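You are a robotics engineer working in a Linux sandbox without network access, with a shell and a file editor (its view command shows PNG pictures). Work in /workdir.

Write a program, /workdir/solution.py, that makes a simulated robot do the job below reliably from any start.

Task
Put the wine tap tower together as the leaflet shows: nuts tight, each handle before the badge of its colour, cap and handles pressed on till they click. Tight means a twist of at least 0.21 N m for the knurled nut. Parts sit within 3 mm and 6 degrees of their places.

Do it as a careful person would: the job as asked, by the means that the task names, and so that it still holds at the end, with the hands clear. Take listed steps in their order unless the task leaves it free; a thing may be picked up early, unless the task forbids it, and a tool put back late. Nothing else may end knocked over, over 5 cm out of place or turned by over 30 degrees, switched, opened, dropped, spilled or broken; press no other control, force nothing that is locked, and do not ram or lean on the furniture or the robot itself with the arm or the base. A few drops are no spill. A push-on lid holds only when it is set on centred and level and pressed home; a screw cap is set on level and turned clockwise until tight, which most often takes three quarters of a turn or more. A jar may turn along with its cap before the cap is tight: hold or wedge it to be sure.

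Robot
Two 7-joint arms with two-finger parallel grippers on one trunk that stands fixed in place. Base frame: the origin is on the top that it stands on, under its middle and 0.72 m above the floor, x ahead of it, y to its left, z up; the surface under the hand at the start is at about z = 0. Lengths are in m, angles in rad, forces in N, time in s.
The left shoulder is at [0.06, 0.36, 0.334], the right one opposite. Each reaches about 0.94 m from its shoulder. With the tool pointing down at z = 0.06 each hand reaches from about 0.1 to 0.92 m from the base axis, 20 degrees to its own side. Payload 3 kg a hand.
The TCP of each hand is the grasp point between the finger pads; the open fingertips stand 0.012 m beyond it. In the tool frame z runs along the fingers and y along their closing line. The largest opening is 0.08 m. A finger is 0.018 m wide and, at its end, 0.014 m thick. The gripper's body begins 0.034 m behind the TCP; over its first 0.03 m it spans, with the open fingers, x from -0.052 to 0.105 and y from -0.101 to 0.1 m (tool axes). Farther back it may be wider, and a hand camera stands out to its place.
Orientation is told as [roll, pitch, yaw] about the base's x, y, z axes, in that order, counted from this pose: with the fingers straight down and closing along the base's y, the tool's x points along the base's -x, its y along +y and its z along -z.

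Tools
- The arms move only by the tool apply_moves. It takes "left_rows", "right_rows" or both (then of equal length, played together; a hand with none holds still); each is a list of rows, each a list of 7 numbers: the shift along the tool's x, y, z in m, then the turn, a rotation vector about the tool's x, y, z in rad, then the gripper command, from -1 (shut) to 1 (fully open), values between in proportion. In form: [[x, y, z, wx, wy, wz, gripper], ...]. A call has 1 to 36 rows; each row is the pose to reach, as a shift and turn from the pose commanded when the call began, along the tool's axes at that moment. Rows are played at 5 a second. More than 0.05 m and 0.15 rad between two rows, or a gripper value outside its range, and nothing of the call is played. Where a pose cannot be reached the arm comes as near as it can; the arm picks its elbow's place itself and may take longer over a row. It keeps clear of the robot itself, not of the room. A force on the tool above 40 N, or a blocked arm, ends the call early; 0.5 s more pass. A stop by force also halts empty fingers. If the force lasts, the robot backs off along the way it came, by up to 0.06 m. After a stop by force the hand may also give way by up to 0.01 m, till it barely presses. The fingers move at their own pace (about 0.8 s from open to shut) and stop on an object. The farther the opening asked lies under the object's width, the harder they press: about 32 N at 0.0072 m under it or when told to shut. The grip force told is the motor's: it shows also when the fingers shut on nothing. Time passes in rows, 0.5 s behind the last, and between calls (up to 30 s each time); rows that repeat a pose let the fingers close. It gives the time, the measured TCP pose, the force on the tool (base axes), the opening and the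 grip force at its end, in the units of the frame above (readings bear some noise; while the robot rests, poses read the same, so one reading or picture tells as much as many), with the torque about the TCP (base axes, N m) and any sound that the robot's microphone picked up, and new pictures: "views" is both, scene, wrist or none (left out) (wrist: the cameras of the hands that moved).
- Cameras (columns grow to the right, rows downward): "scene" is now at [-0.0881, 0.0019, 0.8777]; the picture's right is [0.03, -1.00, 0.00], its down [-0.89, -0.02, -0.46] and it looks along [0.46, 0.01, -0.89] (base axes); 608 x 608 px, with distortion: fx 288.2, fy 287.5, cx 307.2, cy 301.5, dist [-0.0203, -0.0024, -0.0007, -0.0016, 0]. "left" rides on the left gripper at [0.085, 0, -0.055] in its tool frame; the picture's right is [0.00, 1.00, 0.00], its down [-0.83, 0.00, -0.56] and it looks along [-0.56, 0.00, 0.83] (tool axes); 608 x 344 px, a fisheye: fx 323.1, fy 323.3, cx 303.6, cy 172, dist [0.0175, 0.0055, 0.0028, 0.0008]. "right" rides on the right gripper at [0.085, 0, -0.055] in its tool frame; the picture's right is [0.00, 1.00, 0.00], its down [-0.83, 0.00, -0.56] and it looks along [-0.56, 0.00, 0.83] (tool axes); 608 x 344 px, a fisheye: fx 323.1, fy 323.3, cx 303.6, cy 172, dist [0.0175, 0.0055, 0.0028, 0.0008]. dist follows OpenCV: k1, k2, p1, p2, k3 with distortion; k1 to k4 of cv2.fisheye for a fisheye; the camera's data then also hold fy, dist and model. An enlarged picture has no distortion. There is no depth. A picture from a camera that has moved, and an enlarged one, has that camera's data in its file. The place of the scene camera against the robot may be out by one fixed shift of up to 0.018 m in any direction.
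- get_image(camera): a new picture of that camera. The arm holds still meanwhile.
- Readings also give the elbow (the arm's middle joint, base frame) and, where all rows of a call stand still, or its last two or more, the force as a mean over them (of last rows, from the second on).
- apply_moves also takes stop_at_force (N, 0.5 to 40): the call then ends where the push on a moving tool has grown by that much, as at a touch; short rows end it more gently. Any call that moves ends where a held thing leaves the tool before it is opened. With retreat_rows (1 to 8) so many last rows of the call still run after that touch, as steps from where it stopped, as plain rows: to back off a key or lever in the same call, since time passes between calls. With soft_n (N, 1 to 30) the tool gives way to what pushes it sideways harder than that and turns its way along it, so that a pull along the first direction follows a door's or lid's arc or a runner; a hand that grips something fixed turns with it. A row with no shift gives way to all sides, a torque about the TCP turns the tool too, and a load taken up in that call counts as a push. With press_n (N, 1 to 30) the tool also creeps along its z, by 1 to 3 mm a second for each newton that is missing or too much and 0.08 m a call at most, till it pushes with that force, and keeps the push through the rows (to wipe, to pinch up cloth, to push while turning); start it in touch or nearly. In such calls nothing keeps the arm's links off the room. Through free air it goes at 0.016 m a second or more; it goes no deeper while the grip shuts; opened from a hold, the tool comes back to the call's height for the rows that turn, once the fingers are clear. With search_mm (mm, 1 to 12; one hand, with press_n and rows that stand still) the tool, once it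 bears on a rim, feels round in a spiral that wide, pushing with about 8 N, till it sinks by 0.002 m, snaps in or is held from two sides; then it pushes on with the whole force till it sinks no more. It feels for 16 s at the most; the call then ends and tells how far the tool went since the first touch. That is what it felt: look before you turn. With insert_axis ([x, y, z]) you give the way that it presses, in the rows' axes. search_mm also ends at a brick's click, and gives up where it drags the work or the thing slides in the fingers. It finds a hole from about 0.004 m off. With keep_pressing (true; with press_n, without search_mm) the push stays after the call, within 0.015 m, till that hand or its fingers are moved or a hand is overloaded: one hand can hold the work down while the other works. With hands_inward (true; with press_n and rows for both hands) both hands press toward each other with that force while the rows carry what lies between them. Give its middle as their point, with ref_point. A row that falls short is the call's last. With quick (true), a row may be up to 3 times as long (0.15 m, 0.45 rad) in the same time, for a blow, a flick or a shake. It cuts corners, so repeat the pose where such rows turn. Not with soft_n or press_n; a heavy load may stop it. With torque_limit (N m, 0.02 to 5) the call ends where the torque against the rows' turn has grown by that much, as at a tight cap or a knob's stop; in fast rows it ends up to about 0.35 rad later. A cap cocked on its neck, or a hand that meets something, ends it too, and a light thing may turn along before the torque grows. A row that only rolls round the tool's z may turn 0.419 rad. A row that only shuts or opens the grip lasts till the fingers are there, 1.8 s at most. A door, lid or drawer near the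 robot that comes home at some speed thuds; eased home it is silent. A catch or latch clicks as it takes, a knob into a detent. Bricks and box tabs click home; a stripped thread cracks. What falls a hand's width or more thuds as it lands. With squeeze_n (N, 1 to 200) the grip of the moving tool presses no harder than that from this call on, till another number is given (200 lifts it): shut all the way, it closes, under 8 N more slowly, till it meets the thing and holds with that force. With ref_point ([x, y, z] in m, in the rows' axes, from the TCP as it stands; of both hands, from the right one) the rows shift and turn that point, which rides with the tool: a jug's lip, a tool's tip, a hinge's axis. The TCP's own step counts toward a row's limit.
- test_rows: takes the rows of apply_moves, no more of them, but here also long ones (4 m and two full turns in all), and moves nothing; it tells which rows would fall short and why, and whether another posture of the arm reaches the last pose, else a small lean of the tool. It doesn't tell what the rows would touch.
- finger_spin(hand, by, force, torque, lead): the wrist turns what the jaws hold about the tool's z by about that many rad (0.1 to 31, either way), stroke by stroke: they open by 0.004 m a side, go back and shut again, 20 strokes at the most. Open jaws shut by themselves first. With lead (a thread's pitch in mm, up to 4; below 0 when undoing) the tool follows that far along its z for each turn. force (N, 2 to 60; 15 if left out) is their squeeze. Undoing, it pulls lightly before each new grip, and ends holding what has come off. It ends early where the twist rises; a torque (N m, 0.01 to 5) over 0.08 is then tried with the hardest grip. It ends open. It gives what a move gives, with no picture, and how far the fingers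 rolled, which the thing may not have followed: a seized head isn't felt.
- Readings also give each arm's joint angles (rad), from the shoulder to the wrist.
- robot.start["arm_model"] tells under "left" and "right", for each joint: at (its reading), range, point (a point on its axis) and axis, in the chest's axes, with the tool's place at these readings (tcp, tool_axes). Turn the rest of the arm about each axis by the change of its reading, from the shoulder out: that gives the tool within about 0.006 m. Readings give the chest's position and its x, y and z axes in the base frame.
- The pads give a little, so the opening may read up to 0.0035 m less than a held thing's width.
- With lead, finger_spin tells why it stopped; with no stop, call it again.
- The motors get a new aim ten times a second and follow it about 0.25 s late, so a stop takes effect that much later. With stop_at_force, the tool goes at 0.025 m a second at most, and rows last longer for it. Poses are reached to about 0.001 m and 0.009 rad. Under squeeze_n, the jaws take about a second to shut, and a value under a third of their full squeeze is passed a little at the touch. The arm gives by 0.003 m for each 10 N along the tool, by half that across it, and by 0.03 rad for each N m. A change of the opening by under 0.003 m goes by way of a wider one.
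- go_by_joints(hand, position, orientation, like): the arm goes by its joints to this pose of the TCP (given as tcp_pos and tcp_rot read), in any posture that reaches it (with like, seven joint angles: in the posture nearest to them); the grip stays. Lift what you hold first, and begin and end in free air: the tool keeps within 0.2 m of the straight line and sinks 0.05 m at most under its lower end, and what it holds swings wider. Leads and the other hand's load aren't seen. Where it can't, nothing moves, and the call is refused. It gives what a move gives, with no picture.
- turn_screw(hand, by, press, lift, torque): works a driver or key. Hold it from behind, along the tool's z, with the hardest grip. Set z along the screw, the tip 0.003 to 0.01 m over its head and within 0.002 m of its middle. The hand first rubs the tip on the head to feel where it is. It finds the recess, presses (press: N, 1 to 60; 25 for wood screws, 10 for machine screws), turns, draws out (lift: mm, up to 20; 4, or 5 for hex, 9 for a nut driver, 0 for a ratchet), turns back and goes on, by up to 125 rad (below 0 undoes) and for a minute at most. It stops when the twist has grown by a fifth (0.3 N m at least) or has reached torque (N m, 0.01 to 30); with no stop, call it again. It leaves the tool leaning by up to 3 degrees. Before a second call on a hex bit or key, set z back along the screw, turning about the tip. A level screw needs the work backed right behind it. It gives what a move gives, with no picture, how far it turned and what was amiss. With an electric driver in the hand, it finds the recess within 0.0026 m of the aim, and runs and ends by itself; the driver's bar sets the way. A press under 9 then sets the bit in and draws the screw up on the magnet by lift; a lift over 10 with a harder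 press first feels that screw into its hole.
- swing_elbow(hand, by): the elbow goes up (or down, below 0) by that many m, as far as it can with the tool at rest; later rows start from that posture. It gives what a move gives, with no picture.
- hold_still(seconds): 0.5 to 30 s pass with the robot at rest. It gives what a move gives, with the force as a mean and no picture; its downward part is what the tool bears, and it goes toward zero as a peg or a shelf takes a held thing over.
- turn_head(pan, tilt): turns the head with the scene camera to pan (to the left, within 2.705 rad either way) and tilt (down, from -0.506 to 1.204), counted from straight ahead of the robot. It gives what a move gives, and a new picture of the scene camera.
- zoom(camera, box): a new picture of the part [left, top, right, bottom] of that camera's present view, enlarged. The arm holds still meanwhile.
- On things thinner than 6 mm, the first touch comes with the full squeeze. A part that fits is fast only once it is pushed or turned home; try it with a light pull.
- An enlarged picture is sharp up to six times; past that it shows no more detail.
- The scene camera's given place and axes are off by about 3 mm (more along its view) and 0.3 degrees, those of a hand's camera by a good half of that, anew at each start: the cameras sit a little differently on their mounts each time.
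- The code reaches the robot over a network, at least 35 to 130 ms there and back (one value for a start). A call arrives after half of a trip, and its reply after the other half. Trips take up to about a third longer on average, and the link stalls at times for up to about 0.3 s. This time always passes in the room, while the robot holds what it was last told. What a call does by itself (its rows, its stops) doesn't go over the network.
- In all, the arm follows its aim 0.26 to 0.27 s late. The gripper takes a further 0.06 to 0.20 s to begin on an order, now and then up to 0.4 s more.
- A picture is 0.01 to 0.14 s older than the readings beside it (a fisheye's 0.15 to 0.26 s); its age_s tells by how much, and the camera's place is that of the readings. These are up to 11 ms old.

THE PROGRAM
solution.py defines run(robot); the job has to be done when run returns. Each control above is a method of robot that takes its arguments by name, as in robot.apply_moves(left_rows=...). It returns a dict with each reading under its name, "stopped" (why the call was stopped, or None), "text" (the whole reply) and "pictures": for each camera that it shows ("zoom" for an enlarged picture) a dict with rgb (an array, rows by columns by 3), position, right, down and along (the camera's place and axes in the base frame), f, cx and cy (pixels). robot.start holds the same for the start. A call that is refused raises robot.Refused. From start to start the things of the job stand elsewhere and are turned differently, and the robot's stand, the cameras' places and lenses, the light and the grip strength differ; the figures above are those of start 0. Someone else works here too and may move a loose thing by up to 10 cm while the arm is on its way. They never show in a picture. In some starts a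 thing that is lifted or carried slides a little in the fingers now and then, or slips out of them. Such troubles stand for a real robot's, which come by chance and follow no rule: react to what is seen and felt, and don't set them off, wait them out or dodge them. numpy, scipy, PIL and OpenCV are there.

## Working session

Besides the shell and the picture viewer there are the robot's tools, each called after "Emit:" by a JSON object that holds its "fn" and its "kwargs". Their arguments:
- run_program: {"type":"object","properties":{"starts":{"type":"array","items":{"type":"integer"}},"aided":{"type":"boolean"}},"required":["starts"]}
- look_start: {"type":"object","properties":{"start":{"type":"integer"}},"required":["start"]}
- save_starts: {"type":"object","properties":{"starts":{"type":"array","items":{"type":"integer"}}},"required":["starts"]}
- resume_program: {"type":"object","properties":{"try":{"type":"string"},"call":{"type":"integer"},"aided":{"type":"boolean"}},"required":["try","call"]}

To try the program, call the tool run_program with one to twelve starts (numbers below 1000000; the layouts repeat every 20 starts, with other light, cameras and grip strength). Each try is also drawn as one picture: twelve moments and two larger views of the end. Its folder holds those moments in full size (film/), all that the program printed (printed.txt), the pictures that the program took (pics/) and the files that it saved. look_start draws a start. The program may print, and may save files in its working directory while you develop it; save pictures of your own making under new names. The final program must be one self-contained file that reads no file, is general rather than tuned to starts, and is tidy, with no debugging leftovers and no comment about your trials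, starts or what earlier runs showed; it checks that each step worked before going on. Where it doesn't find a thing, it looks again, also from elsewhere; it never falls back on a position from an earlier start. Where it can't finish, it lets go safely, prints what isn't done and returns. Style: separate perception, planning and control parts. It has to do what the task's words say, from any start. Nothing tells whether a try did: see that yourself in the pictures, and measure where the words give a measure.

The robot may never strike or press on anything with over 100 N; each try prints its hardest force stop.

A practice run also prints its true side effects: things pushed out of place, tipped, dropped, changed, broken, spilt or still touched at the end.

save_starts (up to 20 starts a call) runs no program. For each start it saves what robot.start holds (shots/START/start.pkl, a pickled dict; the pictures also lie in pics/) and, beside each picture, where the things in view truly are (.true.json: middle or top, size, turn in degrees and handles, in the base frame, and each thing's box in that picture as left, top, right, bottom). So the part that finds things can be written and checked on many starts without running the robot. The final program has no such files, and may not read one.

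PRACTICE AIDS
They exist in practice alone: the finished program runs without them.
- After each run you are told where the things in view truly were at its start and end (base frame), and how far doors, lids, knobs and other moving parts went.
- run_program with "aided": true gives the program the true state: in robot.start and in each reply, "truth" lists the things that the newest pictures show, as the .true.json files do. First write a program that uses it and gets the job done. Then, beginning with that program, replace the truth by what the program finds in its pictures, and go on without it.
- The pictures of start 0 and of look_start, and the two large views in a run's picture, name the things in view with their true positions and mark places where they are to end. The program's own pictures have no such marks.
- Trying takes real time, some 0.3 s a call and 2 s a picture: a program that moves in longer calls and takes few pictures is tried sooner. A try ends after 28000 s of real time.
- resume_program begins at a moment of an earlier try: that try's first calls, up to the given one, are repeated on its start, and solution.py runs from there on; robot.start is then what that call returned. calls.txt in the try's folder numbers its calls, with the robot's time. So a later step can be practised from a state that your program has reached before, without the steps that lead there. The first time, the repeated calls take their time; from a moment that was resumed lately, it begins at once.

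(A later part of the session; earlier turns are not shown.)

```bash
cd /workdir && cat src/a_models.py
```

```text
"""Puts the wine tap tower together in the order of its leaflet.

The file has five parts: models of the things, perception, planning, control and the job.
Lengths are in metres, profiles of round things in millimetres.
"""
import heapq
import math
from copy import copy
from dataclasses import dataclass, field, replace
from functools import lru_cache, partial
from itertools import product, takewhile
from operator import itemgetter

import cv2
import numpy as np
from scipy.ndimage import gaussian_filter1d
from scipy.optimize import least_squares, linear_sum_assignment
from scipy.spatial import cKDTree
from scipy.spatial.transform import Rotation

UP = np.array([0.0, 0.0, 1.0])
PERMUTATIONS = np.cross(np.eye(3)[:, None], np.eye(3))


class Trouble(Exception):
    """A step did not work out."""


class Hopeless(Exception):
    """A step cannot be done, and trying again is of no use."""


def unit(vector):
    return vector / np.linalg.norm(vector, axis=-1, keepdims=True)


def dot(a, b):
    return (a * b).sum(axis=-1, keepdims=True)


def cross(a, b):
    """Like numpy's, but much quicker for small arrays."""
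    return np.einsum("ijk,...j,...k->...i", PERMUTATIONS, a, b)


def swung(vector, axis, angle):
    """A vector turned about an axis that stands square to it."""
    return np.cos(angle) * vector + np.sin(angle) * cross(axis, vector)


def wrapped(angle):
    return (angle + math.pi) % (2 * math.pi) - math.pi


def turn(rotation_vector):
    return Rotation.from_rotvec(rotation_vector).as_matrix()


def frame_along(axis):
    """Some right-handed axes, as columns, whose z is the given axis."""
    x = unit(cross(np.eye(3)[np.argmin(np.abs(axis))], axis))
    return np.stack([x, cross(axis, x), axis], axis=1)


def span(reach, step):
    count = int(round(reach / step))
    return np.arange(-count, count + 1) * step


def grid(*axes):
    return np.stack(np.meshgrid(*axes, indexing="ij"), axis=-1).reshape(-1, len(axes))


def circle(radius, height, angles):
    return np.stack([radius * np.cos(angles), radius * np.sin(angles), np.full_like(angles, height)], axis=1)


def headings(count, tilt):
    return circle(math.sin(tilt), math.cos(tilt), np.arange(count) * 2 * math.pi / count)


def level_gap(a, b):
    return math.hypot(a[0] - b[0], a[1] - b[1])


# ======================================================================================
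# Models of the things
# ======================================================================================

def skin(profile, spacing):
    """Points all over the surface that a profile sweeps round the z axis."""
    rings = []
    for corner, side in zip(profile, np.roll(profile, -1, axis=0) - profile):
        for share in np.arange(0, 1, spacing / np.linalg.norm(side)):
            radius, height = corner + share * side
            count = max(1, math.ceil(2 * math.pi * radius / spacing))
            rings.append(circle(radius, height, np.arange(count) * 2 * math.pi / count))
    return np.concatenate(rings)


class Shape:
    """A turned body. Its profile (radius, height) runs from the foot outward, up and back in."""

    CELL = 0.0002
    SPACING = 0.0012

    def __init__(self, profile, creases, knurl=None):
        """creases: the corners of the profile that show as a line even inside the silhouette. knurl: the side that has ribs."""
        self.profile = np.array(profile, float) / 1000
        self.creases, self.knurl = creases, knurl
        self.radius, self.height = self.profile.max(axis=0)
        self.sides = np.roll(self.profile, -1, axis=0) - self.profile
        self.normals = unit(self.sides[:, ::-1] * [1, -1])
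        section = np.zeros((round(self.height / self.CELL) + 2, round(self.radius / self.CELL) + 2), np.uint8)
        cv2.fillPoly(section, [np.round(self.profile / self.CELL).astype(np.int32)], 1)
        self.section = cv2.erode(section, np.ones((3, 3), np.uint8)).astype(bool)
        cloud = np.random.default_rng(0).uniform([-self.radius, -self.radius, 0], [self.radius, self.radius, self.height], (4000, 3))
        self.core = cloud[self.contains(cloud)][:60]
        self.skin = skin(self.profile, max(0.003, self.radius / 6))

    def contains(self, points):
        row = np.round(points[..., 2] / self.CELL).astype(int)
        column = np.round(np.hypot(points[..., 0], points[..., 1]) / self.CELL).astype(int)
        within = (row >= 0) & (row < self.section.shape[0]) & (column < self.section.shape[1])
        return within & self.section[row * within, column * within]

    def outline(self, eye):
        """The points of the lines that an eye sees on the body, and the lines' directions there."""
        distance, bearing = math.hypot(eye[0], eye[1]) + 1e-9, math.atan2(eye[1], eye[0])
        points, tangents = [], []
        for index, (radius, height) in enumerate(self.profile):
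            side, normal = self.sides[index], self.normals[index]
            if radius > 0:
                count = math.ceil(2 * math.pi * radius / self.SPACING)
                angles = np.arange(count) * 2 * math.pi / count
                sight = np.stack([distance * np.cos(angles - bearing) - radius, np.full(count, eye[2] - height)], axis=1)
                before, after = sight @ self.normals[index - 1] > 0, sight @ normal > 0
                angles = angles[before | after if index in self.creases else before ^ after]
                points.append(circle(radius, height, angles))
                tangents.append(circle(1.0, 0.0, angles + math.pi / 2))
            if abs(normal[0]) > 1e-6 and radius + abs(side[0]) > 0:
                cosine = (radius - normal[1] * (eye[2] - height) / normal[0]) / distance
                count = round(np.linalg.norm(side) / self.SPACING)
                if abs(cosine) < 1 and count:
                    along = self.profile[index] + (np.arange(count)[:, None] + 0.5) / count * side
                    ribs = span(0.6, 0.4) if index == self.knurl and distance > 2 * abs(eye[2] - height) else ()
                    for angle in bearing + np.array([math.acos(cosine), -math.acos(cosine), *ribs]):
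                        plane = np.array([[math.cos(angle), math.sin(angle), 0], UP])
                        points.append(along @ plane)
                        tangents.append(np.tile(unit(side) @ plane, (count, 1)))
        points, tangents = np.concatenate(points), np.concatenate(tangents)
        steps = np.geomspace(0.0008, self.height + 2 * self.radius, 40)
        hidden = self.contains(points[:, None] + unit(eye - points)[:, None] * steps[:, None]).any(axis=1)
        return points[~hidden], tangents[~hidden]


class Rim:
    """The flat, ring-shaped end of a tube; its foot is the middle of that ring."""

    height = 0.0

    def __init__(self, *radii):
        self.radius = max(radii) / 1000
        angles = np.linspace(0, 2 * math.pi, 60, endpoint=False)
        self.lines = (np.concatenate([circle(radius / 1000, 0.0, angles) for radius in radii]),
                      np.concatenate([circle(1.0, 0.0, angles + math.pi / 2) for _ in radii]))
        self.core = circle(np.mean(radii) / 1000, 0.0, angles[::3])

    def outline(self, _eye):
        return self.lines


@dataclass(frozen=True, eq=False)
class Kind:
    name: str
    shape: Shape
    colour: str
    count: int = 1
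    grips: tuple = ()           # where along its axis the pads may take it; the first is for a part that stands, one below zero for its plug
    grip_width: float = 0.0     # at the first of them
    play: float = 0.011         # how much wider than the part the fingers are opened
    seat: float = 0.0           # the height of its foot over the rim that it is put on
    sunk: float = 0.0           # how much of its foot its holder hides
    bore: float = 0.0           # the height at which its hole for the lever begins
    clicks: bool = False
    rests: tuple = ()           # the tilts in which it may lie after a fall, each with the number of headings to tell apart

    @property
    def long(self):
        return self.shape.height > 4 * self.shape.radius

    @property
    def leeway(self):
        """How far from its middle a part may show in a picture of the table."""
        return 0.005 + self.shape.height / 2


COLOURS = ("green", "yellow", "pink", "red")
LEVER = Kind("lever", Shape([(0, 0), (5.8, 0), (7.5, 2), (7.5, 9), (6.7, 10.3), (6.7, 12.7), (7.4, 14), (7.4, 22), (4.15, 22),
                             (4.15, 57.4), (3, 59), (0, 59)], creases=(7, 10)),
             "brass", count=4, grips=(0.048, 0.038, 0.011), grip_width=0.008, seat=-0.022, sunk=0.015, rests=((0.75, 16), (1.6, 32)))
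WASHER = Kind("washer", Shape([(5.4, 0), (9.7, 0), (10.15, 0.5), (10.15, 7.5), (9.7, 8), (5.4, 8), (4.6, 7.2), (4.6, 0.8)],
                              creases=(3, 4, 5, 6)),
              "white", count=4, grips=(0.004,), grip_width=0.020, play=0.0075, rests=((0.5, 6), (1.0, 10), (1.57, 13)))
NUT = Kind("nut", Shape([(11.3, 0), (15, 0), (16, 1), (16, 19), (13, 22), (4.95, 22), (4.95, 19), (11.3, 19)],
                        creases=(0, 4, 5), knurl=2),
           "steel", count=4, grips=(0.021, 0.011, 0.003), grip_width=0.0315, play=0.0075, seat=-0.003, bore=0.019,
           rests=((0.45, 6), (1.57, 24), (2.7, 6), (3.14, 1)))
CAP = Kind("cap", Shape([(0, 0), (32, 0), (34.4, 3), (34.4, 11), (39, 11), (39, 14), (26, 20), (12, 21.6), (7, 22), (7, 25),
                         (11.9, 27.8), (11.9, 39), (9, 42), (0, 42)], creases=(5, 12)),
           "steel", grips=(0.035, -0.003), grip_width=0.024, seat=-0.011, sunk=0.012, clicks=True,
           rests=((0.18, 6), (0.4, 12), (2.3, 16), (3.14, 1)))
HANDLE_SHAPE = Shape([(0, 0), (8.85, 0), (8.85, 9), (8.85, 20), (11, 42), (12.15, 60), (12.65, 69), (11.35, 75.3), (6.4, 79), (0, 80)],
                     creases=(2,))
HANDLES = {colour: Kind(f"{colour} handle", HANDLE_SHAPE, colour, grips=(0.065, 0.048, 0.030), grip_width=0.0245, seat=0.017,
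                        sunk=0.010, clicks=True, rests=((1.52, 32),)) for colour in COLOURS}
KINDS = (CAP, LEVER, WASHER, NUT, *HANDLES.values())
TAP = Kind("tap", Rim(11.0, 8.93), "steel")
COLUMN = Kind("column", Rim(38.0, 35.0), "steel")

TAP_HEIGHT, TAP_SPACING = 0.204, 0.088
COLUMN_HEIGHT, COLUMN_SETBACK = 0.232, 0.100
BADGE_HEIGHT, BADGE_SETBACK = 0.211, 0.056
TRAY_HEIGHT = 0.008
PERCH_HEIGHT = 0.222    # of the middle of a part that has fallen on the tower and stayed there
LEAFLET_WIDTH, LEAFLET_LENGTH, LEAFLET_LEAN = 0.426, 0.302, 0.55
THREAD_LEAD, THREAD_LENGTH = 0.002, 0.006


@dataclass(eq=False)
class Body:
    """A thing of some kind at some place."""
    kind: Kind
    foot: np.ndarray
    axis: np.ndarray = field(default_factory=UP.copy)
    sunk: float = 0.0
    score: float = 0.0

    def at(self, height):
        return self.foot + height * self.axis

    @property
    def middle(self):
        return self.at(self.kind.shape.height / 2)

    @property
    def tip(self):
        return self.at(self.kind.shape.height)

    @property
    def tilt(self):
        return math.acos(np.clip(self.axis[2], -1, 1))

    @property
    def skin(self):
        return self.place(self.kind.shape.skin)

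    @property
    def lowest(self):
        return self.foot[2] + (self.kind.shape.profile @ [-math.sin(self.tilt), self.axis[2]]).min()

    @property
    def highest(self):
        return self.foot[2] + (self.kind.shape.profile @ [math.sin(self.tilt), self.axis[2]]).max()

    def place(self, points):
        return self.foot + points @ frame_along(self.axis).T

    def hides(self, eye, points):
        steps = np.arange(0.0005, 0.07, 0.001)[:, None]
        return self.kind.shape.contains((points[:, None] + unit(eye - points)[:, None] * steps - self.foot) @ frame_along(self.axis)).any(axis=1)

    def share_in(self, other):
        """How much of it would be inside the other body."""
        return other.kind.shape.contains((self.place(self.kind.shape.core) - other.foot) @ frame_along(other.axis)).mean()

    def moved(self, shift, rotation=np.eye(3), pivot=np.zeros(3)):
        return replace(self, foot=pivot + shift + rotation @ (self.foot - pivot), axis=rotation @ self.axis)

    def tilted(self, axis):
        """Turned about its middle."""
        return replace(self, foot=self.middle - axis * self.kind.shape.height / 2, axis=axis)

    def facing(self, direction):
        """A washer has two like ends: it is told with the one as its tip that points more nearly this way."""
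        return self.tilted(-self.axis) if self.kind is WASHER and self.axis @ direction < 0 else self


@dataclass
class Tower:
    taps: list          # from left to right
    column: Body
    colours: list       # of the badge behind each tap

    @property
    def axes(self):
        """Columns: toward its back, toward its left, up."""
        left = unit((self.taps[0].foot - self.taps[-1].foot) * [1, 1, 0])
        return np.stack([cross(left, UP), left, UP], axis=1)


# A pose of a hand is [x, y, z, yaw, pitch]. Its fingers always close along a level line, and a
# pitch above zero raises its camera.

def tool_axes(pose):
    cy, sy, cp, sp = math.cos(pose[3]), math.sin(pose[3]), math.cos(pose[4]), math.sin(pose[4])
    return np.array([[-cy * cp, -sy, -cy * sp], [-sy * cp, cy, -sy * sp], [sp, 0, -cp]])


def shifted(pose, shift):
    return pose + [*shift, 0, 0]


def offset(pose, origin):
    """What has to be added to the origin to give the pose, the shorter way round."""
    return np.concatenate([pose[:3] - origin[:3], wrapped(pose[3:] - origin[3:])])


@lru_cache
def hand_blocks(opening):
    """The half of the hand with y above zero, in tool axes: lower corners and upper corners. The finger comes first."""
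    inner = opening / 2
    blocks = np.array([[(-0.009, inner, -0.007), (0.009, inner + 0.014, 0.012)],
                       [(-0.010, inner + 0.005, -0.016), (0.010, inner + 0.021, -0.007)],
                       [(-0.011, inner + 0.002, -0.034), (0.011, inner + 0.026, -0.016)],
                       [(-0.022, 0, -0.050), (0.022, 0.106, -0.031)],
                       [(-0.033, 0, -0.106), (0.033, 0.106, -0.050)],
                       [(-0.055, 0, -0.084), (-0.029, 0.019, -0.039)],
                       [(0.069, 0, -0.084), (0.111, 0.016, -0.042)],
                       [(0.028, 0, -0.097), (0.080, 0.010, -0.058)],
                       [(-0.046, 0, -0.150), (0.046, 0.032, -0.106)],
                       [(-0.035, 0, -0.150), (0.035, 0.058, -0.106)],
                       [(-0.026, 0, -0.138), (0.026, 0.092, -0.106)]])
    return blocks[:, 0], blocks[:, 1]


def hand_depth(pitch):
    """How far below the tool's point the hand ends. All but the fingertips count as somewhat larger, to keep them off the table."""
    low, high = hand_blocks(0.0)
    depths = high[:, 2] * math.cos(pitch) - (low if pitch > 0 else high)[:, 0] * math.sin(pitch)
    return max(depths[0], depths[1:].max() + 0.002)
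```

```bash
cd /workdir && cat src/c_find.py
```

```text
# ======================================================================================
# Perception: finding the things
# ======================================================================================

FIXED = 1e-6        # the doubt of a number that is known
SEEN = 0.62         # the rating from which a part counts as found
SURE = 0.85         # the rating from which there is no doubt about it
FAINT = 0.42        # the rating that will do where something else speaks for its being there


def find_tower(view):
    """The tower, as a round opening with a row of four taps before it, or None."""
    rims = sweep(view, Body(TAP, TAP_HEIGHT * UP), 0.55)
    best, chosen = 0.0, None
    for column in sweep(view, Body(COLUMN, COLUMN_HEIGHT * UP), 0.5)[:5] if len(rims) >= 4 else ():
        for yaw in span(math.pi / 2, 0.02):
            places = column.foot + grid([-COLUMN_SETBACK], TAP_SPACING * (1.5 - np.arange(4)), [0]) @ turn(yaw * UP).T
            taps = [min(rims, key=lambda rim: level_gap(rim.foot, place)) for place in places]
            merit = column.score + sum(tap.score for tap in taps)
            if merit > best and all(level_gap(tap.foot, place) < 0.009 for tap, place in zip(taps, places)):
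                best, chosen = merit, Tower(taps, column, [])
    if chosen is None:
        return None
    badge = grid([BADGE_SETBACK], span(0.028, 0.004), BADGE_HEIGHT - TAP_HEIGHT + span(0.01, 0.002)) @ chosen.axes.T
    shares = np.array([[view.look_up(view.colour(colour), view.pixel(tap.foot + badge)).mean() for colour in COLOURS]
                       for tap in chosen.taps])
    taps, colours = linear_sum_assignment(shares, maximize=True)
    chosen.colours = [COLOURS[colour] for colour in colours]
    return chosen if np.sort(shares[taps, colours])[1] > 0.2 else None


def true_eye(eye, rough, measured):
    """Where the camera really is that saw the tower in the one place, when it stands in the other."""
    seen, real = (np.array([tap.foot for tap in tower.taps]) for tower in (rough, measured))
    return (real - (seen - eye) * level_gap(real[0], real[-1]) / level_gap(seen[0], seen[-1])).mean(axis=0)


def find_leaflet(view):
    """The middle of the leaflet's lower edge, and its axes: through it, to its left, and up along it."""
    corners = np.array([(0, -0.5, 0), (0, 0.5, 0), (0, 0.5, 1), (0, -0.5, 1)]) * [0, LEAFLET_WIDTH, LEAFLET_LENGTH]
    sides = np.roll(corners, -1, axis=0) - corners
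    border, along = np.linspace(corners, corners + sides, 25).reshape(-1, 3), np.tile(unit(sides), (25, 1))

    def best_near(middle, yaw, step, count):
        axes, places = turn(yaw * UP) @ turn([0, LEAFLET_LEAN, 0]), middle + grid(span(count * step, step), span(count * step, step), [0])
        strokes = view.pixel(middle + (border + 1e-3 * along) @ axes.T) - view.pixel(middle + border @ axes.T)
        scores = view.agreement(view.pixel(places[:, None] + border @ axes.T), unit(strokes[:, ::-1] * [1, -1]), 0.6 * step * view.scale(middle))
        return scores.max(), places[scores.argmax()], yaw, axes

    _, middle, yaw, _ = max((best_near(cell, yaw, 0.006, 12) for cell in grid([0.37, 0.52], span(0.45, 0.15), [0]) for yaw in span(0.45, 0.03)),
                            key=lambda sighting: sighting[0])
    _, middle, _, axes = max((best_near(middle, yaw + more, 0.002, 6) for more in span(0.04, 0.01)), key=lambda sighting: sighting[0])
    return middle, axes


def changes(before, after, height):
    """The points at that height which look otherwise in the second picture than in the first, taken from the same place."""
    near = np.ones((3, 3), np.uint8)
    old, new = (cv2.GaussianBlur(view.tone, (0, 0), 1.3) for view in (before, after))
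    change = np.maximum(new - cv2.dilate(old, near), cv2.erode(old, near) - new).max(axis=-1)
    return after.on_level(np.argwhere(cv2.morphologyEx(change, cv2.MORPH_OPEN, near) > 0.15)[:, ::-1], height)


def patches(points):
    """Middle and radius of circles that take in the points with a margin; the fullest first."""
    found = []
    while len(points):
        tree = cKDTree(points)
        near = np.linalg.norm(points - points[tree.query_ball_point(points, 0.03, return_length=True).argmax()], axis=1) < 0.085
        low, high = points[near].min(axis=0), points[near].max(axis=0)
        found.append(((low + high) / 2, 0.06 + (high - low).max() / 2))
        points = points[~near]
    return found


def as_stocked(kind):
    return [Body(kind, TRAY_HEIGHT * UP, sunk=kind.sunk)]


def as_fallen(kind):
    """The ways in which a part may rest on a tray."""
    lying = [Body(kind, np.zeros(3), axis) for tilt, count in kind.rests for axis in headings(count, tilt)]
    return as_stocked(kind) + [body.moved((TRAY_HEIGHT - body.lowest) * UP) for body in lying]


def as_perched(kind):
    """The ways in which a long part may be caught on top of the tower."""
    upright = Body(kind, (PERCH_HEIGHT - kind.shape.height / 2) * UP)
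    return [upright.tilted(axis) for tilt, count in ((0.3, 10), (0.7, 20), (1.1, 28), (1.55, 32), (2.0, 28)) for axis in headings(count, tilt)]


def candidates(view, kinds, attitudes, least, traces=None):
    found = []
    for kind in kinds:
        found += apart([body for model in attitudes(kind) for body in sweep(view, model, least, traces)])[:8]
    return sorted(found, key=lambda body: -body.score)


def either_way(body):
    """A nut looks much the same from both ends."""
    return [body, body.tilted(-body.axis)] if body.kind is NUT else [body]


def poses_like(body, fallen):
    """The part as it is thought to rest. A fallen one, and any washer, may just as well lean some other way."""
    if body.kind is WASHER and body.tilt < 0.7:
        return [body.tilted(axis) for axis in (UP.copy(), body.axis, *headings(8, 0.5))]
    if not fallen:
        return [body]
    if body.kind.long and body.tilt > 0.1:
        across = unit(cross(UP, body.axis))
        return [body.tilted(swung(body.axis, across, angle)) for angle in span(0.45, 0.15)]
    return [body] + [body.tilted(axis) for axis in headings(6, 0.004 / body.kind.shape.radius) @ frame_along(body.axis).T]


def sinking(body, floor):
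    """How much too deep the body would be in what it rests on. floor: tells the height of that at a place."""
    return (0.0 if body.kind.long else floor(body.middle)) - body.lowest - 0.002


def fit_resting(starts, views, floor, shifts, step, reaches):
    """The resting part, looked for at these shifts from each start. On its foot or head is taken to be likelier than leaning."""
    def merit(fit):
        return fit.score + (0.015 if fit.kind is WASHER else 0.04) * (abs(fit.axis[2]) > 0.995) - 40 * max(0.0, sinking(fit, floor))

    def above_floor(start):
        return shifts[shifts[:, 2] >= min(shifts[:, 2].max(), sinking(start, floor) - 0.001)]

    starts = [best_shift(start, views, above_floor(start), step) for start in starts]
    fits = [refine(start, views, [0.003] * 3 + [np.interp(abs(start.axis[2]), [0.6, 0.9, 0.99, 1], [0.15, 0.05, 0.05, 0.01])] * 3, reaches=reaches)
            for start in sorted(starts, key=merit)[-4:]]
    fit = max(fits, key=merit).facing(UP)
    fit.score -= 40 * max(0.0, sinking(fit, floor))
    return fit.tilted(UP * np.sign(fit.axis[2])) if abs(fit.axis[2]) > 0.993 else fit


def locate(body, views, floor, fallen):
    """Height and attitude of a part that the first of the pictures shows."""
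    sight = views[0].eye - body.middle
    shifts = grid(span(0.002, 0.001), span(0.002, 0.001), [0])[:, None] + np.arange(-0.012, 0.024, 0.0015)[:, None] * sight / sight[2]
    starts = [pose for end in (either_way(body) if fallen else [body]) for pose in poses_like(end, fallen)]
    fit = fit_resting(starts, views, floor, shifts.reshape(-1, 3), 0.001, (0.002, 0.001, 0.0005))
    return fit.tilted(UP.copy()) if fit.kind is WASHER and fit.tilt < 0.4 else fit


def credible(body, views):
    """The body, rated also by its colour, by how much of it is in sight and, as a washer is plain, by that."""
    shares = [view.coloured(body) for view in views]
    mottled = body.kind is WASHER and min(view.mottle(body) for view in views) > 0.7
    sight = min(1.0, 0.4 + 0.6 * sum(view.in_sight(body) for view in views))
    return replace(body, score=(sight * body.score + 0.1 * np.mean(shares) - 0.35 * mottled) * (max(shares) > 0.4))


def find_parts(views, kinds, floor, attitudes, traces=None):
    """The loose parts that two pictures from different places show. On traces, fainter sightings count as well."""
    found, fallen = [], attitudes is not as_stocked
    for coloured in (False, True):
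        pair = [view.muted() for view in views] if coloured and fallen else views
        for first, second in (pair, pair[::-1]):
            wanted = [kind for kind in kinds if (kind.colour not in GREYS) == coloured]
            for guess in candidates(first, wanted, attitudes, 0.45 if traces is None else 0.35, traces):
                if not any(body.score > SURE and same_thing(guess, body) and guess.score < body.score - 0.1 for body in found):
                    found.append(credible(locate(guess, [first, second], floor, fallen), views))
    return apart([body for body in found if body.score > 0.08 + (SEEN if traces is None else FAINT)])


def find_again(body, view, floor):
    """The part in a close picture, if it is still within a few millimetres of where it was; else None."""
    sight, fallen = unit(view.eye - body.middle), body.tilt > 0.1
    view = view.muted() if fallen and body.kind.colour not in GREYS else view
    coarse, fine = (grid(span(reach, step), span(reach, step), [0]) for reach, step in ((0.008, 0.0007), (0.002, 0.0005)))
    for depth in (0.002, 0.012):
        moved = [best_shift(end.moved(nearer * sight), [view], coarse, 0.0007) for end in either_way(body) for nearer in span(depth, 0.002)]
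        moved.sort(key=lambda start: 40 * max(0.0, sinking(start, floor)) - start.score)
        fit = max((fit_resting(poses_like(start, fallen), [view], floor, fine, 0.0005, (0.0008, 0.0005, 0.0003, 0.0003)) for start in moved[:3]),
                  key=lambda fit: fit.score)
        if fit.score > 0.8:
            break
    least = 0.7 if view.coloured(fit) < 0.3 else FAINT if fallen else 0.55
    return fit.facing(body.axis) if fit.score > least else None


def find_mounted(body, view):
    """The part on the tower, in its place or stuck above it."""
    shifts = grid(span(0.0007, 0.0007), span(0.0007, 0.0007), span(0.003, 0.0005))
    starts = [best_shift(body.moved(rise * UP), [view], shifts, 0.0005) for rise in np.arange(0, 0.045, 0.006)]
    if body.kind is LEVER:
        fits = [refine(start, [view], [0.0004, 0.0004, 0.001, 0.03, 0.03, FIXED], pivot=start.foot) for start in starts]
    else:
        fits = [refine(start, [view], [0.0004, 0.0004, 0.002, 0.01, 0.01, FIXED], reaches=(0.0006, 0.0004, 0.0003)) for start in starts]
    return max(fits, key=lambda fit: fit.score - 3 * abs(fit.foot[2] - body.foot[2]))


def in_place(seen, wanted):
    return np.linalg.norm(seen.foot - wanted.foot) < 0.0022 and seen.tilt < 0.08


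def find_in_hand(body, view, position, axes, bias):
    """The held part. It may have slid down or, which is less likely by the bias, have turned between the pads."""
    expected, held = len(view.outline(body)[0]), (position - body.foot) @ body.axis
    level = np.stack([cross(axes[:, 1], UP), axes[:, 1], UP], axis=1)

    def merit(fit):
        evidence = fit.score * min(1.0, len(view.outline(fit)[0]) / (0.85 * expected + 1))
        return (evidence + 0.2 * view.coloured(fit) - 0.4 * view.spill(fit) - 0.15 * math.acos(min(1.0, fit.axis @ body.axis))
                - 5 * np.linalg.norm(fit.at(held) - body.at(held)))

    def best(starts, *spans):
        return max((best_shift(start, [view], grid(*spans) @ level.T, 0.0005) for start in starts), key=merit)

    fine = span(0.0006, 0.0003)
    slid = best((body.moved(-drop * UP) for drop in np.arange(-0.006, 0.025, 0.001)), fine, fine, span(0.0005, 0.00025))
    if slid.score + bias > 0.8:
        return slid
    turned = best((start.moved(np.zeros(3), turn(angle * axes[:, 1]), position) for angle in span(0.6, 0.04) for start in (body, slid)),
                  span(0.002, 0.0004), fine[::2], span(0.003, 0.0005))
    return turned if merit(turned) > merit(slid) + bias / 3 else slid


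def behind_fingers(position, axes, opening):
    """A function that tells which points the fingers hide from an eye."""
    low, high = (corners[:3] for corners in hand_blocks(opening))
    low, high = np.concatenate([low, low * [1, -1, 1]]), np.concatenate([high, high * [1, -1, 1]])
    low, high = np.minimum(low, high) - 0.0006, np.maximum(low, high) + 0.0006

    def screen(eye, points):
        start, rays = (eye - position) @ axes, (points - eye) @ axes + 1e-12
        one, other = (low - start) / rays[:, None], (high - start) / rays[:, None]
        enter, leave = np.minimum(one, other).max(axis=2), np.maximum(one, other).min(axis=2)
        return ((enter < leave) & (enter < 1) & (leave > 0)).any(axis=1)
    return screen


class Cameras:
    """Takes enlarged pictures of places, and keeps the errors of the cameras' mounts."""

    def __init__(self, link, arms):
        self.link, self.arms = link, arms
        self.errors = {name: np.zeros(6) for name in ("scene", *arms)}
        self.lenses = {}
        for name in self.errors:
            self.note(name, link.robot.start["pictures"][name])

    def carrier(self, name):
        return (self.arms[name].position, self.arms[name].axes) if name in self.arms else (np.zeros(3), np.eye(3))

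    def note(self, name, picture):
        position, axes = self.carrier(name)
        self.lenses[name] = (picture, (picture["position"] - position) @ axes,
                             axes.T @ np.stack([picture["right"], picture["down"], picture["along"]], axis=1))

    def shift_head(self, rough, measured):
        """Corrects the place of the head's camera by where it saw the tower."""
        _, eye, axes = self.lenses["scene"]
        self.errors["scene"][:3] = (true_eye(eye, rough, measured) - eye) @ axes

    def turn_head(self, pan, tilt):
        self.note("scene", self.link.call("turn_head", pan=pan, tilt=tilt)["pictures"]["scene"])

    def view(self, name, target, radius, known=()):
        """A picture of what lies within that radius of the target. known: bodies that may hide some of it."""
        picture, mount, mount_axes = self.lenses[name]
        position, axes = self.carrier(name)
        x, y, z = (target - position - axes @ mount) @ axes @ mount_axes
        fisheye, off = picture.get("model") == "fisheye", math.hypot(x, y) + 1e-9
        stretch = math.atan2(off, z) / off if fisheye else 1 / max(z, 0.05)
        size = np.array(picture["rgb"].shape[1::-1])
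        half = int(np.clip(picture["f"] * radius / math.hypot(off, z) * (1 if fisheye else 1.1), 40, size.min() // 2))
        middle = np.clip(np.array([picture["cx"], picture["cy"]]) + picture["f"] * stretch * np.array([x, y]), half, size - half)
        box = [int(edge) for edge in (*(middle - half), *(middle + half))]
        screens = [body.hides for body in known]
        if name in self.arms:
            screens.append(behind_fingers(position, axes, self.arms[name].width))
        return View(self.link.call("zoom", camera=name, box=box)["pictures"]["zoom"], self.errors[name], screens)
```

```bash
cd /workdir && sed -n 1,380p src/d_plan.py
```

```text
# ======================================================================================
# Planning
# ======================================================================================

def tube(start, end, radius, spacing=0.006):
    length = np.linalg.norm(end - start)
    profile = np.array([(0, 0), (radius, 0), (radius, length), (0, length)])
    return start + skin(profile, spacing) @ frame_along(unit(end - start)).T


def ball(middle, radius):
    angles = np.linspace(0, math.pi, 9)
    return middle + skin(radius * np.stack([np.sin(angles), -np.cos(angles)], axis=1), 0.02)


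def block(origin, axes, low, high, spacing=0.006):
    lines = [np.linspace(a, b, math.ceil((b - a) / spacing) + 1) for a, b in zip(low, high)]
    return origin + grid(*lines) @ axes.T


def fence(origin, axes, low, high, height):
    """The upper edge of a rim round a rectangle."""
    points = block(np.zeros(3), np.eye(3), (*low, height), (*high, height), 0.004)
    return origin + points[(np.isclose(points[:, :2], low) | np.isclose(points[:, :2], high)).any(axis=1)] @ axes.T


SNUG, AMPLE = 0.0008, 0.04              # the least room that will do, and the most that is measured
BENCH_SIDE, BENCH_BACK = 0.605, 0.72    # the arms keep within these, as a wall may stand beside the bench and a ledge behind it


class World:
    """What is known of the room: the points of all fixed things, the loose parts and the mounted ones."""

    GIVE = 0.003        # flat supports count as this much lower, since the fingertips must come close to them

    def __init__(self, reaches, head):
        self.reaches = reaches
        self.room = [tube(reach.shoulder * [1, 1, 0], reach.shoulder, 0.085, 0.015) for reach in reaches.values()]
        self.room += [tube(np.zeros(3), head + 0.08 * UP, 0.06, 0.02), tube(np.zeros(3), 0.18 * UP, 0.092, 0.015),
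                      grid([BENCH_BACK], span(BENCH_SIDE, 0.012), np.linspace(0, 0.16, 14))]
        self.shoulders = {hand: ball(reach.shoulder, 0.125) for hand, reach in reaches.items()}
        self.resting = {hand: reach.skin_at_rest() for hand, reach in reaches.items()}
        self.tower, self.leaflet, self.holders, self.loose, self.mounted = [], [], [], [], []
        self.flats = []     # the drip tray's grid, then the plates of the holders
        self.berths = []    # the places where a holder takes in the foot of a part

    def set_tower(self, tower):
        axes, self.tower = tower.axes, []
        back, left = axes[:, 0], axes[:, 1]
        for tap in tower.taps:
            rim = tap.foot
            self.tower += [tube(rim - 0.015 * UP, rim, 0.011, 0.004), tube(rim - 0.05 * UP, rim - 0.012 * UP, 0.015),
                           tube(rim - 0.027 * UP, rim - 0.027 * UP + 0.07 * back, 0.016),
                           block(rim, axes, (-0.041, -0.008, -0.078), (-0.024, 0.008, -0.035)),
                           block(rim, axes, (-0.030, -0.008, -0.050), (-0.010, 0.008, -0.028)),
                           block(rim, axes, (0.052, -0.037, -0.012), (0.060, 0.037, 0.025))]
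        top = tower.column.foot
        base, bar = top * [1, 1, 0], top - 0.054 * UP
        drip_tray = (-0.220, -0.180), (-0.062, 0.180)
        self.tower += [tube(base, top, 0.038, 0.008), tube(bar - 0.176 * left, bar + 0.176 * left, 0.034, 0.008),
                       tube(base, base + (0.005 - self.GIVE) * UP, 0.056, 0.008), fence(base, axes, *drip_tray, 0.018 - self.GIVE / 2)]
        self.flats = [block(base + (0.0125 - self.GIVE) * UP, axes, *((*corner, 0) for corner in drip_tray), 0.008)]

    def set_leaflet(self, foot, axes):
        """The sheet, and the space under it, where its stand is."""
        sheet = block(foot, axes, (-0.002, -LEAFLET_WIDTH / 2, 0), (-0.002, LEAFLET_WIDTH / 2, LEAFLET_LENGTH), 0.01)
        self.leaflet = [sheet, np.linspace(sheet[::7], sheet[::7] * [1, 1, 0], 8).reshape(-1, 3)]

    def add_holders(self, tower):
        """The trays, which are where the parts stand in them."""
        standing = [part for part in self.loose if part.tilt < 0.1]
        self.berths = [part.foot for part in standing]
        levers = [part.foot * [1, 1, 0] for part in standing if part.kind is LEVER]
        handles = [part.foot * [1, 1, 0] for part in standing if part.kind.shape is HANDLE_SHAPE]
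        plate = TRAY_HEIGHT - self.GIVE
        axes = row_axes(levers, tower.axes)
        for spot in levers:
            peg = spot - 0.080 * axes[:, 0]
            inward = spot + 0.008 * unit(np.mean(levers, axis=0) - spot + 1e-9)
            self.flats.append(block(spot, axes, (-0.104, -0.026, plate), (0.024, 0.026, plate)))
            self.holders += [block(inward, axes, (-0.015, -0.026, 0.016), (0.015, 0.026, 0.022), 0.005),
                             tube(peg + TRAY_HEIGHT * UP, peg + (0.016 - self.GIVE / 2) * UP, 0.0078, 0.003),
                             tube(peg + 0.016 * UP, peg + 0.024 * UP, 0.004, 0.003)]
        axes = row_axes(handles, tower.axes)
        for spot in handles:
            self.flats.append(block(spot, axes, (-0.104, -0.026, plate), (0.124, 0.026, plate)))
            self.holders.append(tube(spot + TRAY_HEIGHT * UP, spot + 0.020 * UP, 0.004, 0.003))
        ring = skin(np.array([(0.035, 0.0), (0.041, 0.0), (0.041, 0.009), (0.035, 0.009)]), 0.005)
        self.holders += [part.foot + ring for part in standing if part.kind is CAP]

    def obstacles(self, hand=None, without=None):
        """All points but those of one body; if they are for a hand, also its own shoulder and the other arm at rest."""
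        bodies = [body.skin for body in self.loose + self.mounted if body is not without]
        arms = [self.shoulders[name] if name == hand else self.resting[name] for name in self.resting if hand]
        return cKDTree(np.concatenate(self.room + self.tower + self.leaflet + self.flats + self.holders + bodies + arms))

    def floor(self, place):
        """The height of the table at a place, or of the tray that is all round it there."""
        points = np.concatenate(self.flats)
        near = points[np.abs(points[:, :2] - place[:2]).max(axis=1) < 0.012]
        return near[0, 2] + self.GIVE if len(near) and np.ptp(near[:, :2], axis=0).min() > 0.014 else 0.0

    def screens(self):
        """The points of all that may hide something on the table."""
        points = np.concatenate(self.tower + self.leaflet[:1] + [body.skin for body in self.mounted])
        return points[points[:, 2] > 0.03]

    def on_tower(self, places):
        """Those of the places that lie on or close by the top of the tower."""
        points = np.concatenate(self.tower)
        return places[cKDTree(points[points[:, 2] > 0.17, :2]).query(places[:, :2])[0] < 0.015]

    def parts(self, kind):
        return [part for part in self.loose if part.kind is kind]

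    def spare(self, kind):
        """How many parts of this kind have to be loose."""
        return kind.count - sum(part.kind is kind for part in self.mounted)

    def missing(self):
        return [kind for kind in KINDS if len(self.parts(kind)) < self.spare(kind)]

    def note(self, parts):
        """Takes in sightings. Of each kind only so many are believed as there can be."""
        for part in parts if self.berths else ():
            part.sunk *= any(level_gap(part.foot, berth) < 0.006 for berth in self.berths)
        self.loose = apart(self.loose + parts)
        self.loose = [part for kind in KINDS for part in self.parts(kind)[:self.spare(kind)]]

    def free_places(self, near):
        """Other, bare places on the table, the best first: not far off, and with nothing tall about."""
        points = self.obstacles().data
        places = grid(np.arange(0.12, BENCH_BACK - 0.1, 0.02), span(BENCH_SIDE - 0.15, 0.02), [0])
        bare, roomy = (cKDTree(points[(points[:, 2] > height) & (points[:, 2] < 0.25)] * [1, 1, 0]).query(places)[0] for height in (0, 0.04))
        costs = np.linalg.norm(places - near * [1, 1, 0], axis=1) - 8 * np.minimum(roomy, 0.16) - 4 * np.minimum(bare, 0.08)
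        chosen = []
        for place in places[[index for index in np.argsort(costs) if bare[index] > 0.055]]:
            if level_gap(place, near) > 0.05 and all(level_gap(place, other) > 0.12 for other in chosen):
                chosen.append(place)
        return chosen[:4]


def row_axes(spots, usual):
    """Back, left and up of a row of holders."""
    if len(spots) < 2:
        return usual
    left = np.linalg.svd(np.array(spots) - np.mean(spots, axis=0))[2][0]
    left = left * np.sign(left @ usual[:, 1])
    return np.stack([cross(left, UP), left, UP], axis=1)


def to_hand(body, position, axes):
    return replace(body, foot=(body.foot - position) @ axes, axis=body.axis @ axes, sunk=0.0)


def from_hand(load, position, axes):
    return replace(load, foot=position + axes @ load.foot, axis=axes @ load.axis)


def upright_pitch(load):
    """The pitch of the hand at which its load stands upright."""
    return math.atan2(load.axis[0], -load.axis[2])


def between(start, end, step, angle=0.13):
    """Poses from start (left out) to end, no farther apart than that."""
    change = offset(end, start)
    count = max(1, math.ceil(np.linalg.norm(change[:3]) / step), math.ceil(np.linalg.norm(change[3:]) / angle))
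    return list(np.linspace(start, start + change, count + 1)[1:])


YAWS = span(3.0, 0.2)
CORNERS = grid([0, 1], [0, 1], [0, 1])[:, None]


def point_room(local, opening, load):
    """The least distance of the hand and its load from points that are told in the tool's axes."""
    low, high = hand_blocks(opening)
    x, y, z = local.T
    x, y, z = local = local[(np.abs(y) < 0.146) & (np.abs(x - 0.02) < 0.13) & (np.abs(z + 0.035) < 0.155)].T
    squares = sum(np.maximum(np.maximum(a[:, None] - along, along - b[:, None]), 0) ** 2 for a, along, b in zip(low.T, (x, np.abs(y), z), high.T))
    gap = math.sqrt(squares.min(initial=AMPLE ** 2))
    if load is None:
        return gap
    heights = (local.T - load.middle) @ load.axis
    radii = np.linalg.norm(local.T - load.middle - heights[:, None] * load.axis, axis=1)
    return np.hypot(np.maximum(np.abs(heights) - load.kind.shape.height / 2, 0), np.maximum(radii - load.kind.shape.radius, 0)).min(initial=gap)


def hand_room(position, axes, opening, obstacles, load=None):
    """The least distance of the hand and its load from the obstacles, the table and the sides of the bench."""
    if point_room((obstacles.data[::13] - position) @ axes, opening, None) == 0:     # most clashes show in a sample
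        return 0.0
    low, high = hand_blocks(opening)
    corners = low + CORNERS * (high - low)
    corners = position + np.concatenate([corners, corners * [1, -1, 1]]) @ axes.T
    return min(point_room(obstacles.data @ axes - position @ axes, opening, load),
               corners[..., 2].min() + World.GIVE, BENCH_SIDE - np.abs(corners[..., 1]).max())


def room_at(poses, opening, obstacles, load=None):
    return min(hand_room(pose[:3], tool_axes(pose), opening, obstacles, load) for pose in poses)


@dataclass(eq=False)
class Stance:
    """A pose of the hand with the joint angles in which the arm takes it, and how ill they suit the arm."""
    pose: np.ndarray
    joints: np.ndarray
    strain: float = 0.0


class Reach:
    """The build of one arm. Each joint turns the axis of the joint before it into that of the joint after it."""

    UPPER_ARM, FOREARM, ELBOW, WRIST, HAND = 0.316, 0.384, 0.0825, 0.088, 0.207
    # How far the wrist is swung round the hand's axis, from the side that faces the shoulder, and whether it is bent the usual way.
    BENDS, SWINGS = grid([1, -1], span(1.2, 0.075)).T[..., None]
    RADII = np.array([0.062, 0.062, 0.063, 0.06, 0.05, 0.047, 0.06, 0.056, 0.054, 0.05, 0.05])

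    def __init__(self, model, chest):
        self.shoulder = np.array(model["point"][1]) + chest
        self.limits = np.array(model["range"])
        self.mirror = math.copysign(1, model["axis"][0][2])
        self.senses = np.where(np.arange(7) % 2, 1, self.mirror)
        self.rest = self.unswung(np.array([*(self.shoulder + [0.42, 0, 0.46]), 0.0, -0.7]))

    def postures(self, pose):
        """The joint angles for a pose, one row for each swing; not numbers where there are none."""
        _, across, along = tool_axes(pose).T
        end = pose[:3] - self.HAND * along
        wrist = swung(unit(cross(along, self.shoulder - end)), along, self.SWINGS)
        aside = cross(wrist, along)
        back = self.shoulder - end - self.WRIST * aside
        stretch, back = np.sqrt(dot(back, back)), unit(back)

        def splay(bone, other):
            """The angle between a bone and the line from shoulder to wrist."""
            cosine = (stretch ** 2 + bone ** 2 - other ** 2) / (2 * stretch * math.hypot(bone, self.ELBOW))
            return np.arccos(cosine) + math.atan2(self.ELBOW, bone)

        with np.errstate(invalid="ignore"):
            up, out = -dot(back, along), dot(back, aside)
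            bend = np.arctan2(out, up) - self.BENDS * np.arccos(np.cos(splay(self.FOREARM, self.UPPER_ARM)) / np.hypot(up, out))
            forearm = swung(along, wrist, -bend)
            elbow = unit(cross(forearm, back))
            upper_arm = swung(-back, elbow, -splay(self.UPPER_ARM, self.FOREARM))
        shoulder = unit(cross(UP, upper_arm) + 1e-6 * elbow)
        shoulder *= np.sign(dot(shoulder, elbow))
        axes = np.stack(np.broadcast_arrays([0, 1, 0], UP, shoulder, upper_arm, elbow, forearm, wrist, along, across), axis=1)
        before, own, after = axes[:, :-2], axes[:, 1:-1], axes[:, 2:]
        angles = np.arctan2(dot(cross(before, after), own), dot(before, after))[..., 0] * self.senses
        middle = self.limits.mean(axis=1)
        return middle + wrapped(angles - middle)

    def unswung(self, pose):
        return Stance(pose, self.postures(pose)[len(self.SWINGS) // 4])

    def build(self, joints):
        """For each row of joint angles: the tool's place, its axes, and the middles of balls that cover the arm."""
        axes = [np.array([0.0, 1.0, 0.0]), UP]
        for angle in (joints * self.senses).T:
            axes.append(swung(axes[-2], axes[-1], angle[:, None]))
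        upper_arm, elbow_axis, forearm, wrist_axis, along, across = axes[3:]
        elbow = self.shoulder + self.UPPER_ARM * upper_arm + self.ELBOW * cross(elbow_axis, upper_arm)
        wrist = elbow + self.FOREARM * forearm - self.ELBOW * cross(elbow_axis, forearm)
        end = wrist - self.WRIST * cross(wrist_axis, along)
        bulge = self.mirror * wrist_axis
        balls = [elbow + 0.055 * elbow_axis, elbow - 0.055 * elbow_axis, wrist - 0.30 * forearm, wrist - 0.22 * forearm,
                 wrist - 0.16 * forearm + 0.06 * bulge, wrist - 0.08 * forearm + 0.08 * bulge, wrist + 0.07 * bulge, wrist,
                 end, end - 0.04 * along, end + 0.06 * along]
        return end + self.HAND * along, np.stack([cross(across, along), across, along], axis=-1), np.stack(balls, axis=1)

    def bulge(self, start, end):
        """How far the tool strays from the straight line when all joints turn evenly."""
        places = self.build(np.linspace(start, end, 12))[0]
        return np.linalg.norm(places - np.linspace(places[0], places[-1], 12), axis=1).max()

    def skin_at_rest(self):
        """Points all over shoulder, arm and hand, with some margin."""
        position, axes, balls = (each[0] for each in self.build(self.rest.joints[None]))
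        return np.concatenate([tube(self.shoulder - [0, 0.135, 0], self.shoulder + [0, 0.135, 0], 0.065, 0.015),
                               tube(self.shoulder, balls[:2].mean(axis=0), 0.08, 0.02), *map(ball, balls, self.RADII + 0.02),
                               block(position, axes, (-0.07, -0.12, -0.15), (0.125, 0.12, 0.025), 0.025)])

    def arm_room(self, balls, obstacles):
        gaps = np.minimum(balls[..., 2], BENCH_SIDE - np.abs(balls[..., 1]))
        gaps = np.minimum(gaps, obstacles.query(balls, distance_upper_bound=AMPLE + self.RADII.max())[0])
        return np.minimum((gaps - self.RADII).min(axis=1), AMPLE)

    def slack(self, joints):
        return np.minimum(joints - self.limits[:, 0], self.limits[:, 1] - joints).min(axis=-1)

    def stances(self, poses, obstacles):
        """The stances for the first pose from which the arm can go on to the others, the easiest first."""
        postures = np.array([self.postures(pose) for pose in poses])
        slack = self.slack(postures).min(axis=0)
        twists = (self.BENDS * np.abs(self.SWINGS) + 1.5 * (1 - self.BENDS))[:, 0]
        twists, postures, slack = twists[slack > 0.04], postures[:, slack > 0.04], slack[slack > 0.04]
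        if not len(twists):
            return []
        room = np.min([self.arm_room(self.build(joints)[2], obstacles) for joints in postures], axis=0)
        strains = 0.4 * twists + 0.15 * np.abs(postures[0, :, 2]) + 3 * np.maximum(0.16 - slack, 0) + 25 * np.maximum(0.025 - room, 0)
        return [Stance(poses[0], postures[0, index], strains[index]) for index in np.argsort(strains) if room[index] > 0.005]

    def stance_like(self, pose, other):
        """The stance for a pose that differs least from the other one, or None."""
        postures = self.postures(pose)
        postures = postures[self.slack(postures) > 0.04]
        return Stance(pose, postures[np.linalg.norm(postures - other.joints, axis=1).argmin()]) if len(postures) else None


class Router:
    """Finds a way aside, up, across and down, on each leg of which all joints turn evenly."""

    LEAST_HEIGHT = 0.17     # of the hand on its way across: over any part that stands on the table
    ASIDE = [np.zeros(5)] + [np.array([*(distance * heading), 0, pitch]) for distance, pitch in ((0, 0.3), (0.035, 0), (0.07, 0), (0.07, 0.3), (0.12, 0))
                             for heading in headings(8 if distance else 1, math.pi / 2)]

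    def __init__(self, reach, opening, obstacles, load=None):
        self.reach, self.opening, self.obstacles, self.load = reach, opening, obstacles, load
        self.known, self.ends = {}, []
        self.barred = []    # stances that the arm did not get to

    def rooms(self, joints):
        """The tool's place and the room round arm, hand and load, for each row of joint angles in turn."""
        for angles, position, axes, balls in zip(joints, *self.reach.build(joints)):
            key = angles.round(4).tobytes()
                self.known[key] = min(self.reach.arm_room(balls[None], self.obstacles)[0],
                                      hand_room(position, axes, self.opening, self.obstacles, self.load))
            yield position, self.known[key]

    def free(self, start, end, margin):
        """Whether a leg keeps that margin; near the ends of the way it need only be no worse off than they are."""
        if any(np.abs(end.joints - stance.joints).max() < 0.12 for stance in self.barred):
            return False
        count = math.ceil(max(np.linalg.norm(end.pose[:3] - start.pose[:3]) / 0.012, np.abs(end.joints - start.joints).max() / 0.06))
        floor = min(start.pose[2], end.pose[2]) - 0.035
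        for position, room in self.rooms(np.linspace(start.joints, end.joints, count + 1)[1:]):
            near_ends = min(there - 0.0015 + 0.15 * np.linalg.norm(position - place) for place, there in self.ends)
            if position[2] < floor or room < min(margin, max(near_ends, 1e-4 if self.ends[0][1] > 0.001 else near_ends)):
                return False
        return True

    def climb(self, end, height, margin):
        if end.pose[2] >= height:
            return [end]
        for shift in self.ASIDE:
            way = [end]
            for pose in [end.pose + shift] * bool(shift.any()) + [shifted(end.pose + shift, (height - end.pose[2]) * UP)]:
                way.append(self.reach.stance_like(pose, way[-1]))
                if way[-1] is None or not self.free(*way[-2:], margin):
                    break
            else:
                return way
        return None

    def over(self, start, goal):
        for margin in (0.02, 0.012, 0.006):
            for height in np.arange(np.clip(min(start.pose[2], goal.pose[2]), self.LEAST_HEIGHT, 0.45), 0.5, 0.04):
                up = self.climb(start, height, margin)
                down = up and self.climb(goal, height, margin)
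                if down and self.free(up[-1], down[-1], margin):
                    return up[1:] + down[::-1]
        return None

    def wriggle(self, end):
        """Stances that lead from a tight place to one with open air above it, found step by step; or None."""
        steps = np.concatenate([np.diag([0.012, 0.006, 0.008, 0.08, 0.07]) * sign for sign in (1, -1)])
        steps[:, :3] = steps[:, :3] @ turn(end.pose[3] * UP).T
        queue, tried = [(0.0, 0, [end])], {(end.pose + 1e-6).round(4).tobytes()}
        while queue and len(tried) < 1500:
            way = heapq.heappop(queue)[2]
            above = self.reach.stance_like(shifted(way[-1].pose, max(0.02, 0.33 - way[-1].pose[2]) * UP), way[-1])
            if above and self.free(way[-1], above, 0.006):
                return self.shortened(way)
            for pose in way[-1].pose + steps:
                if (key := (pose + 1e-6).round(4).tobytes()) not in tried:
                    tried.add(key)
```

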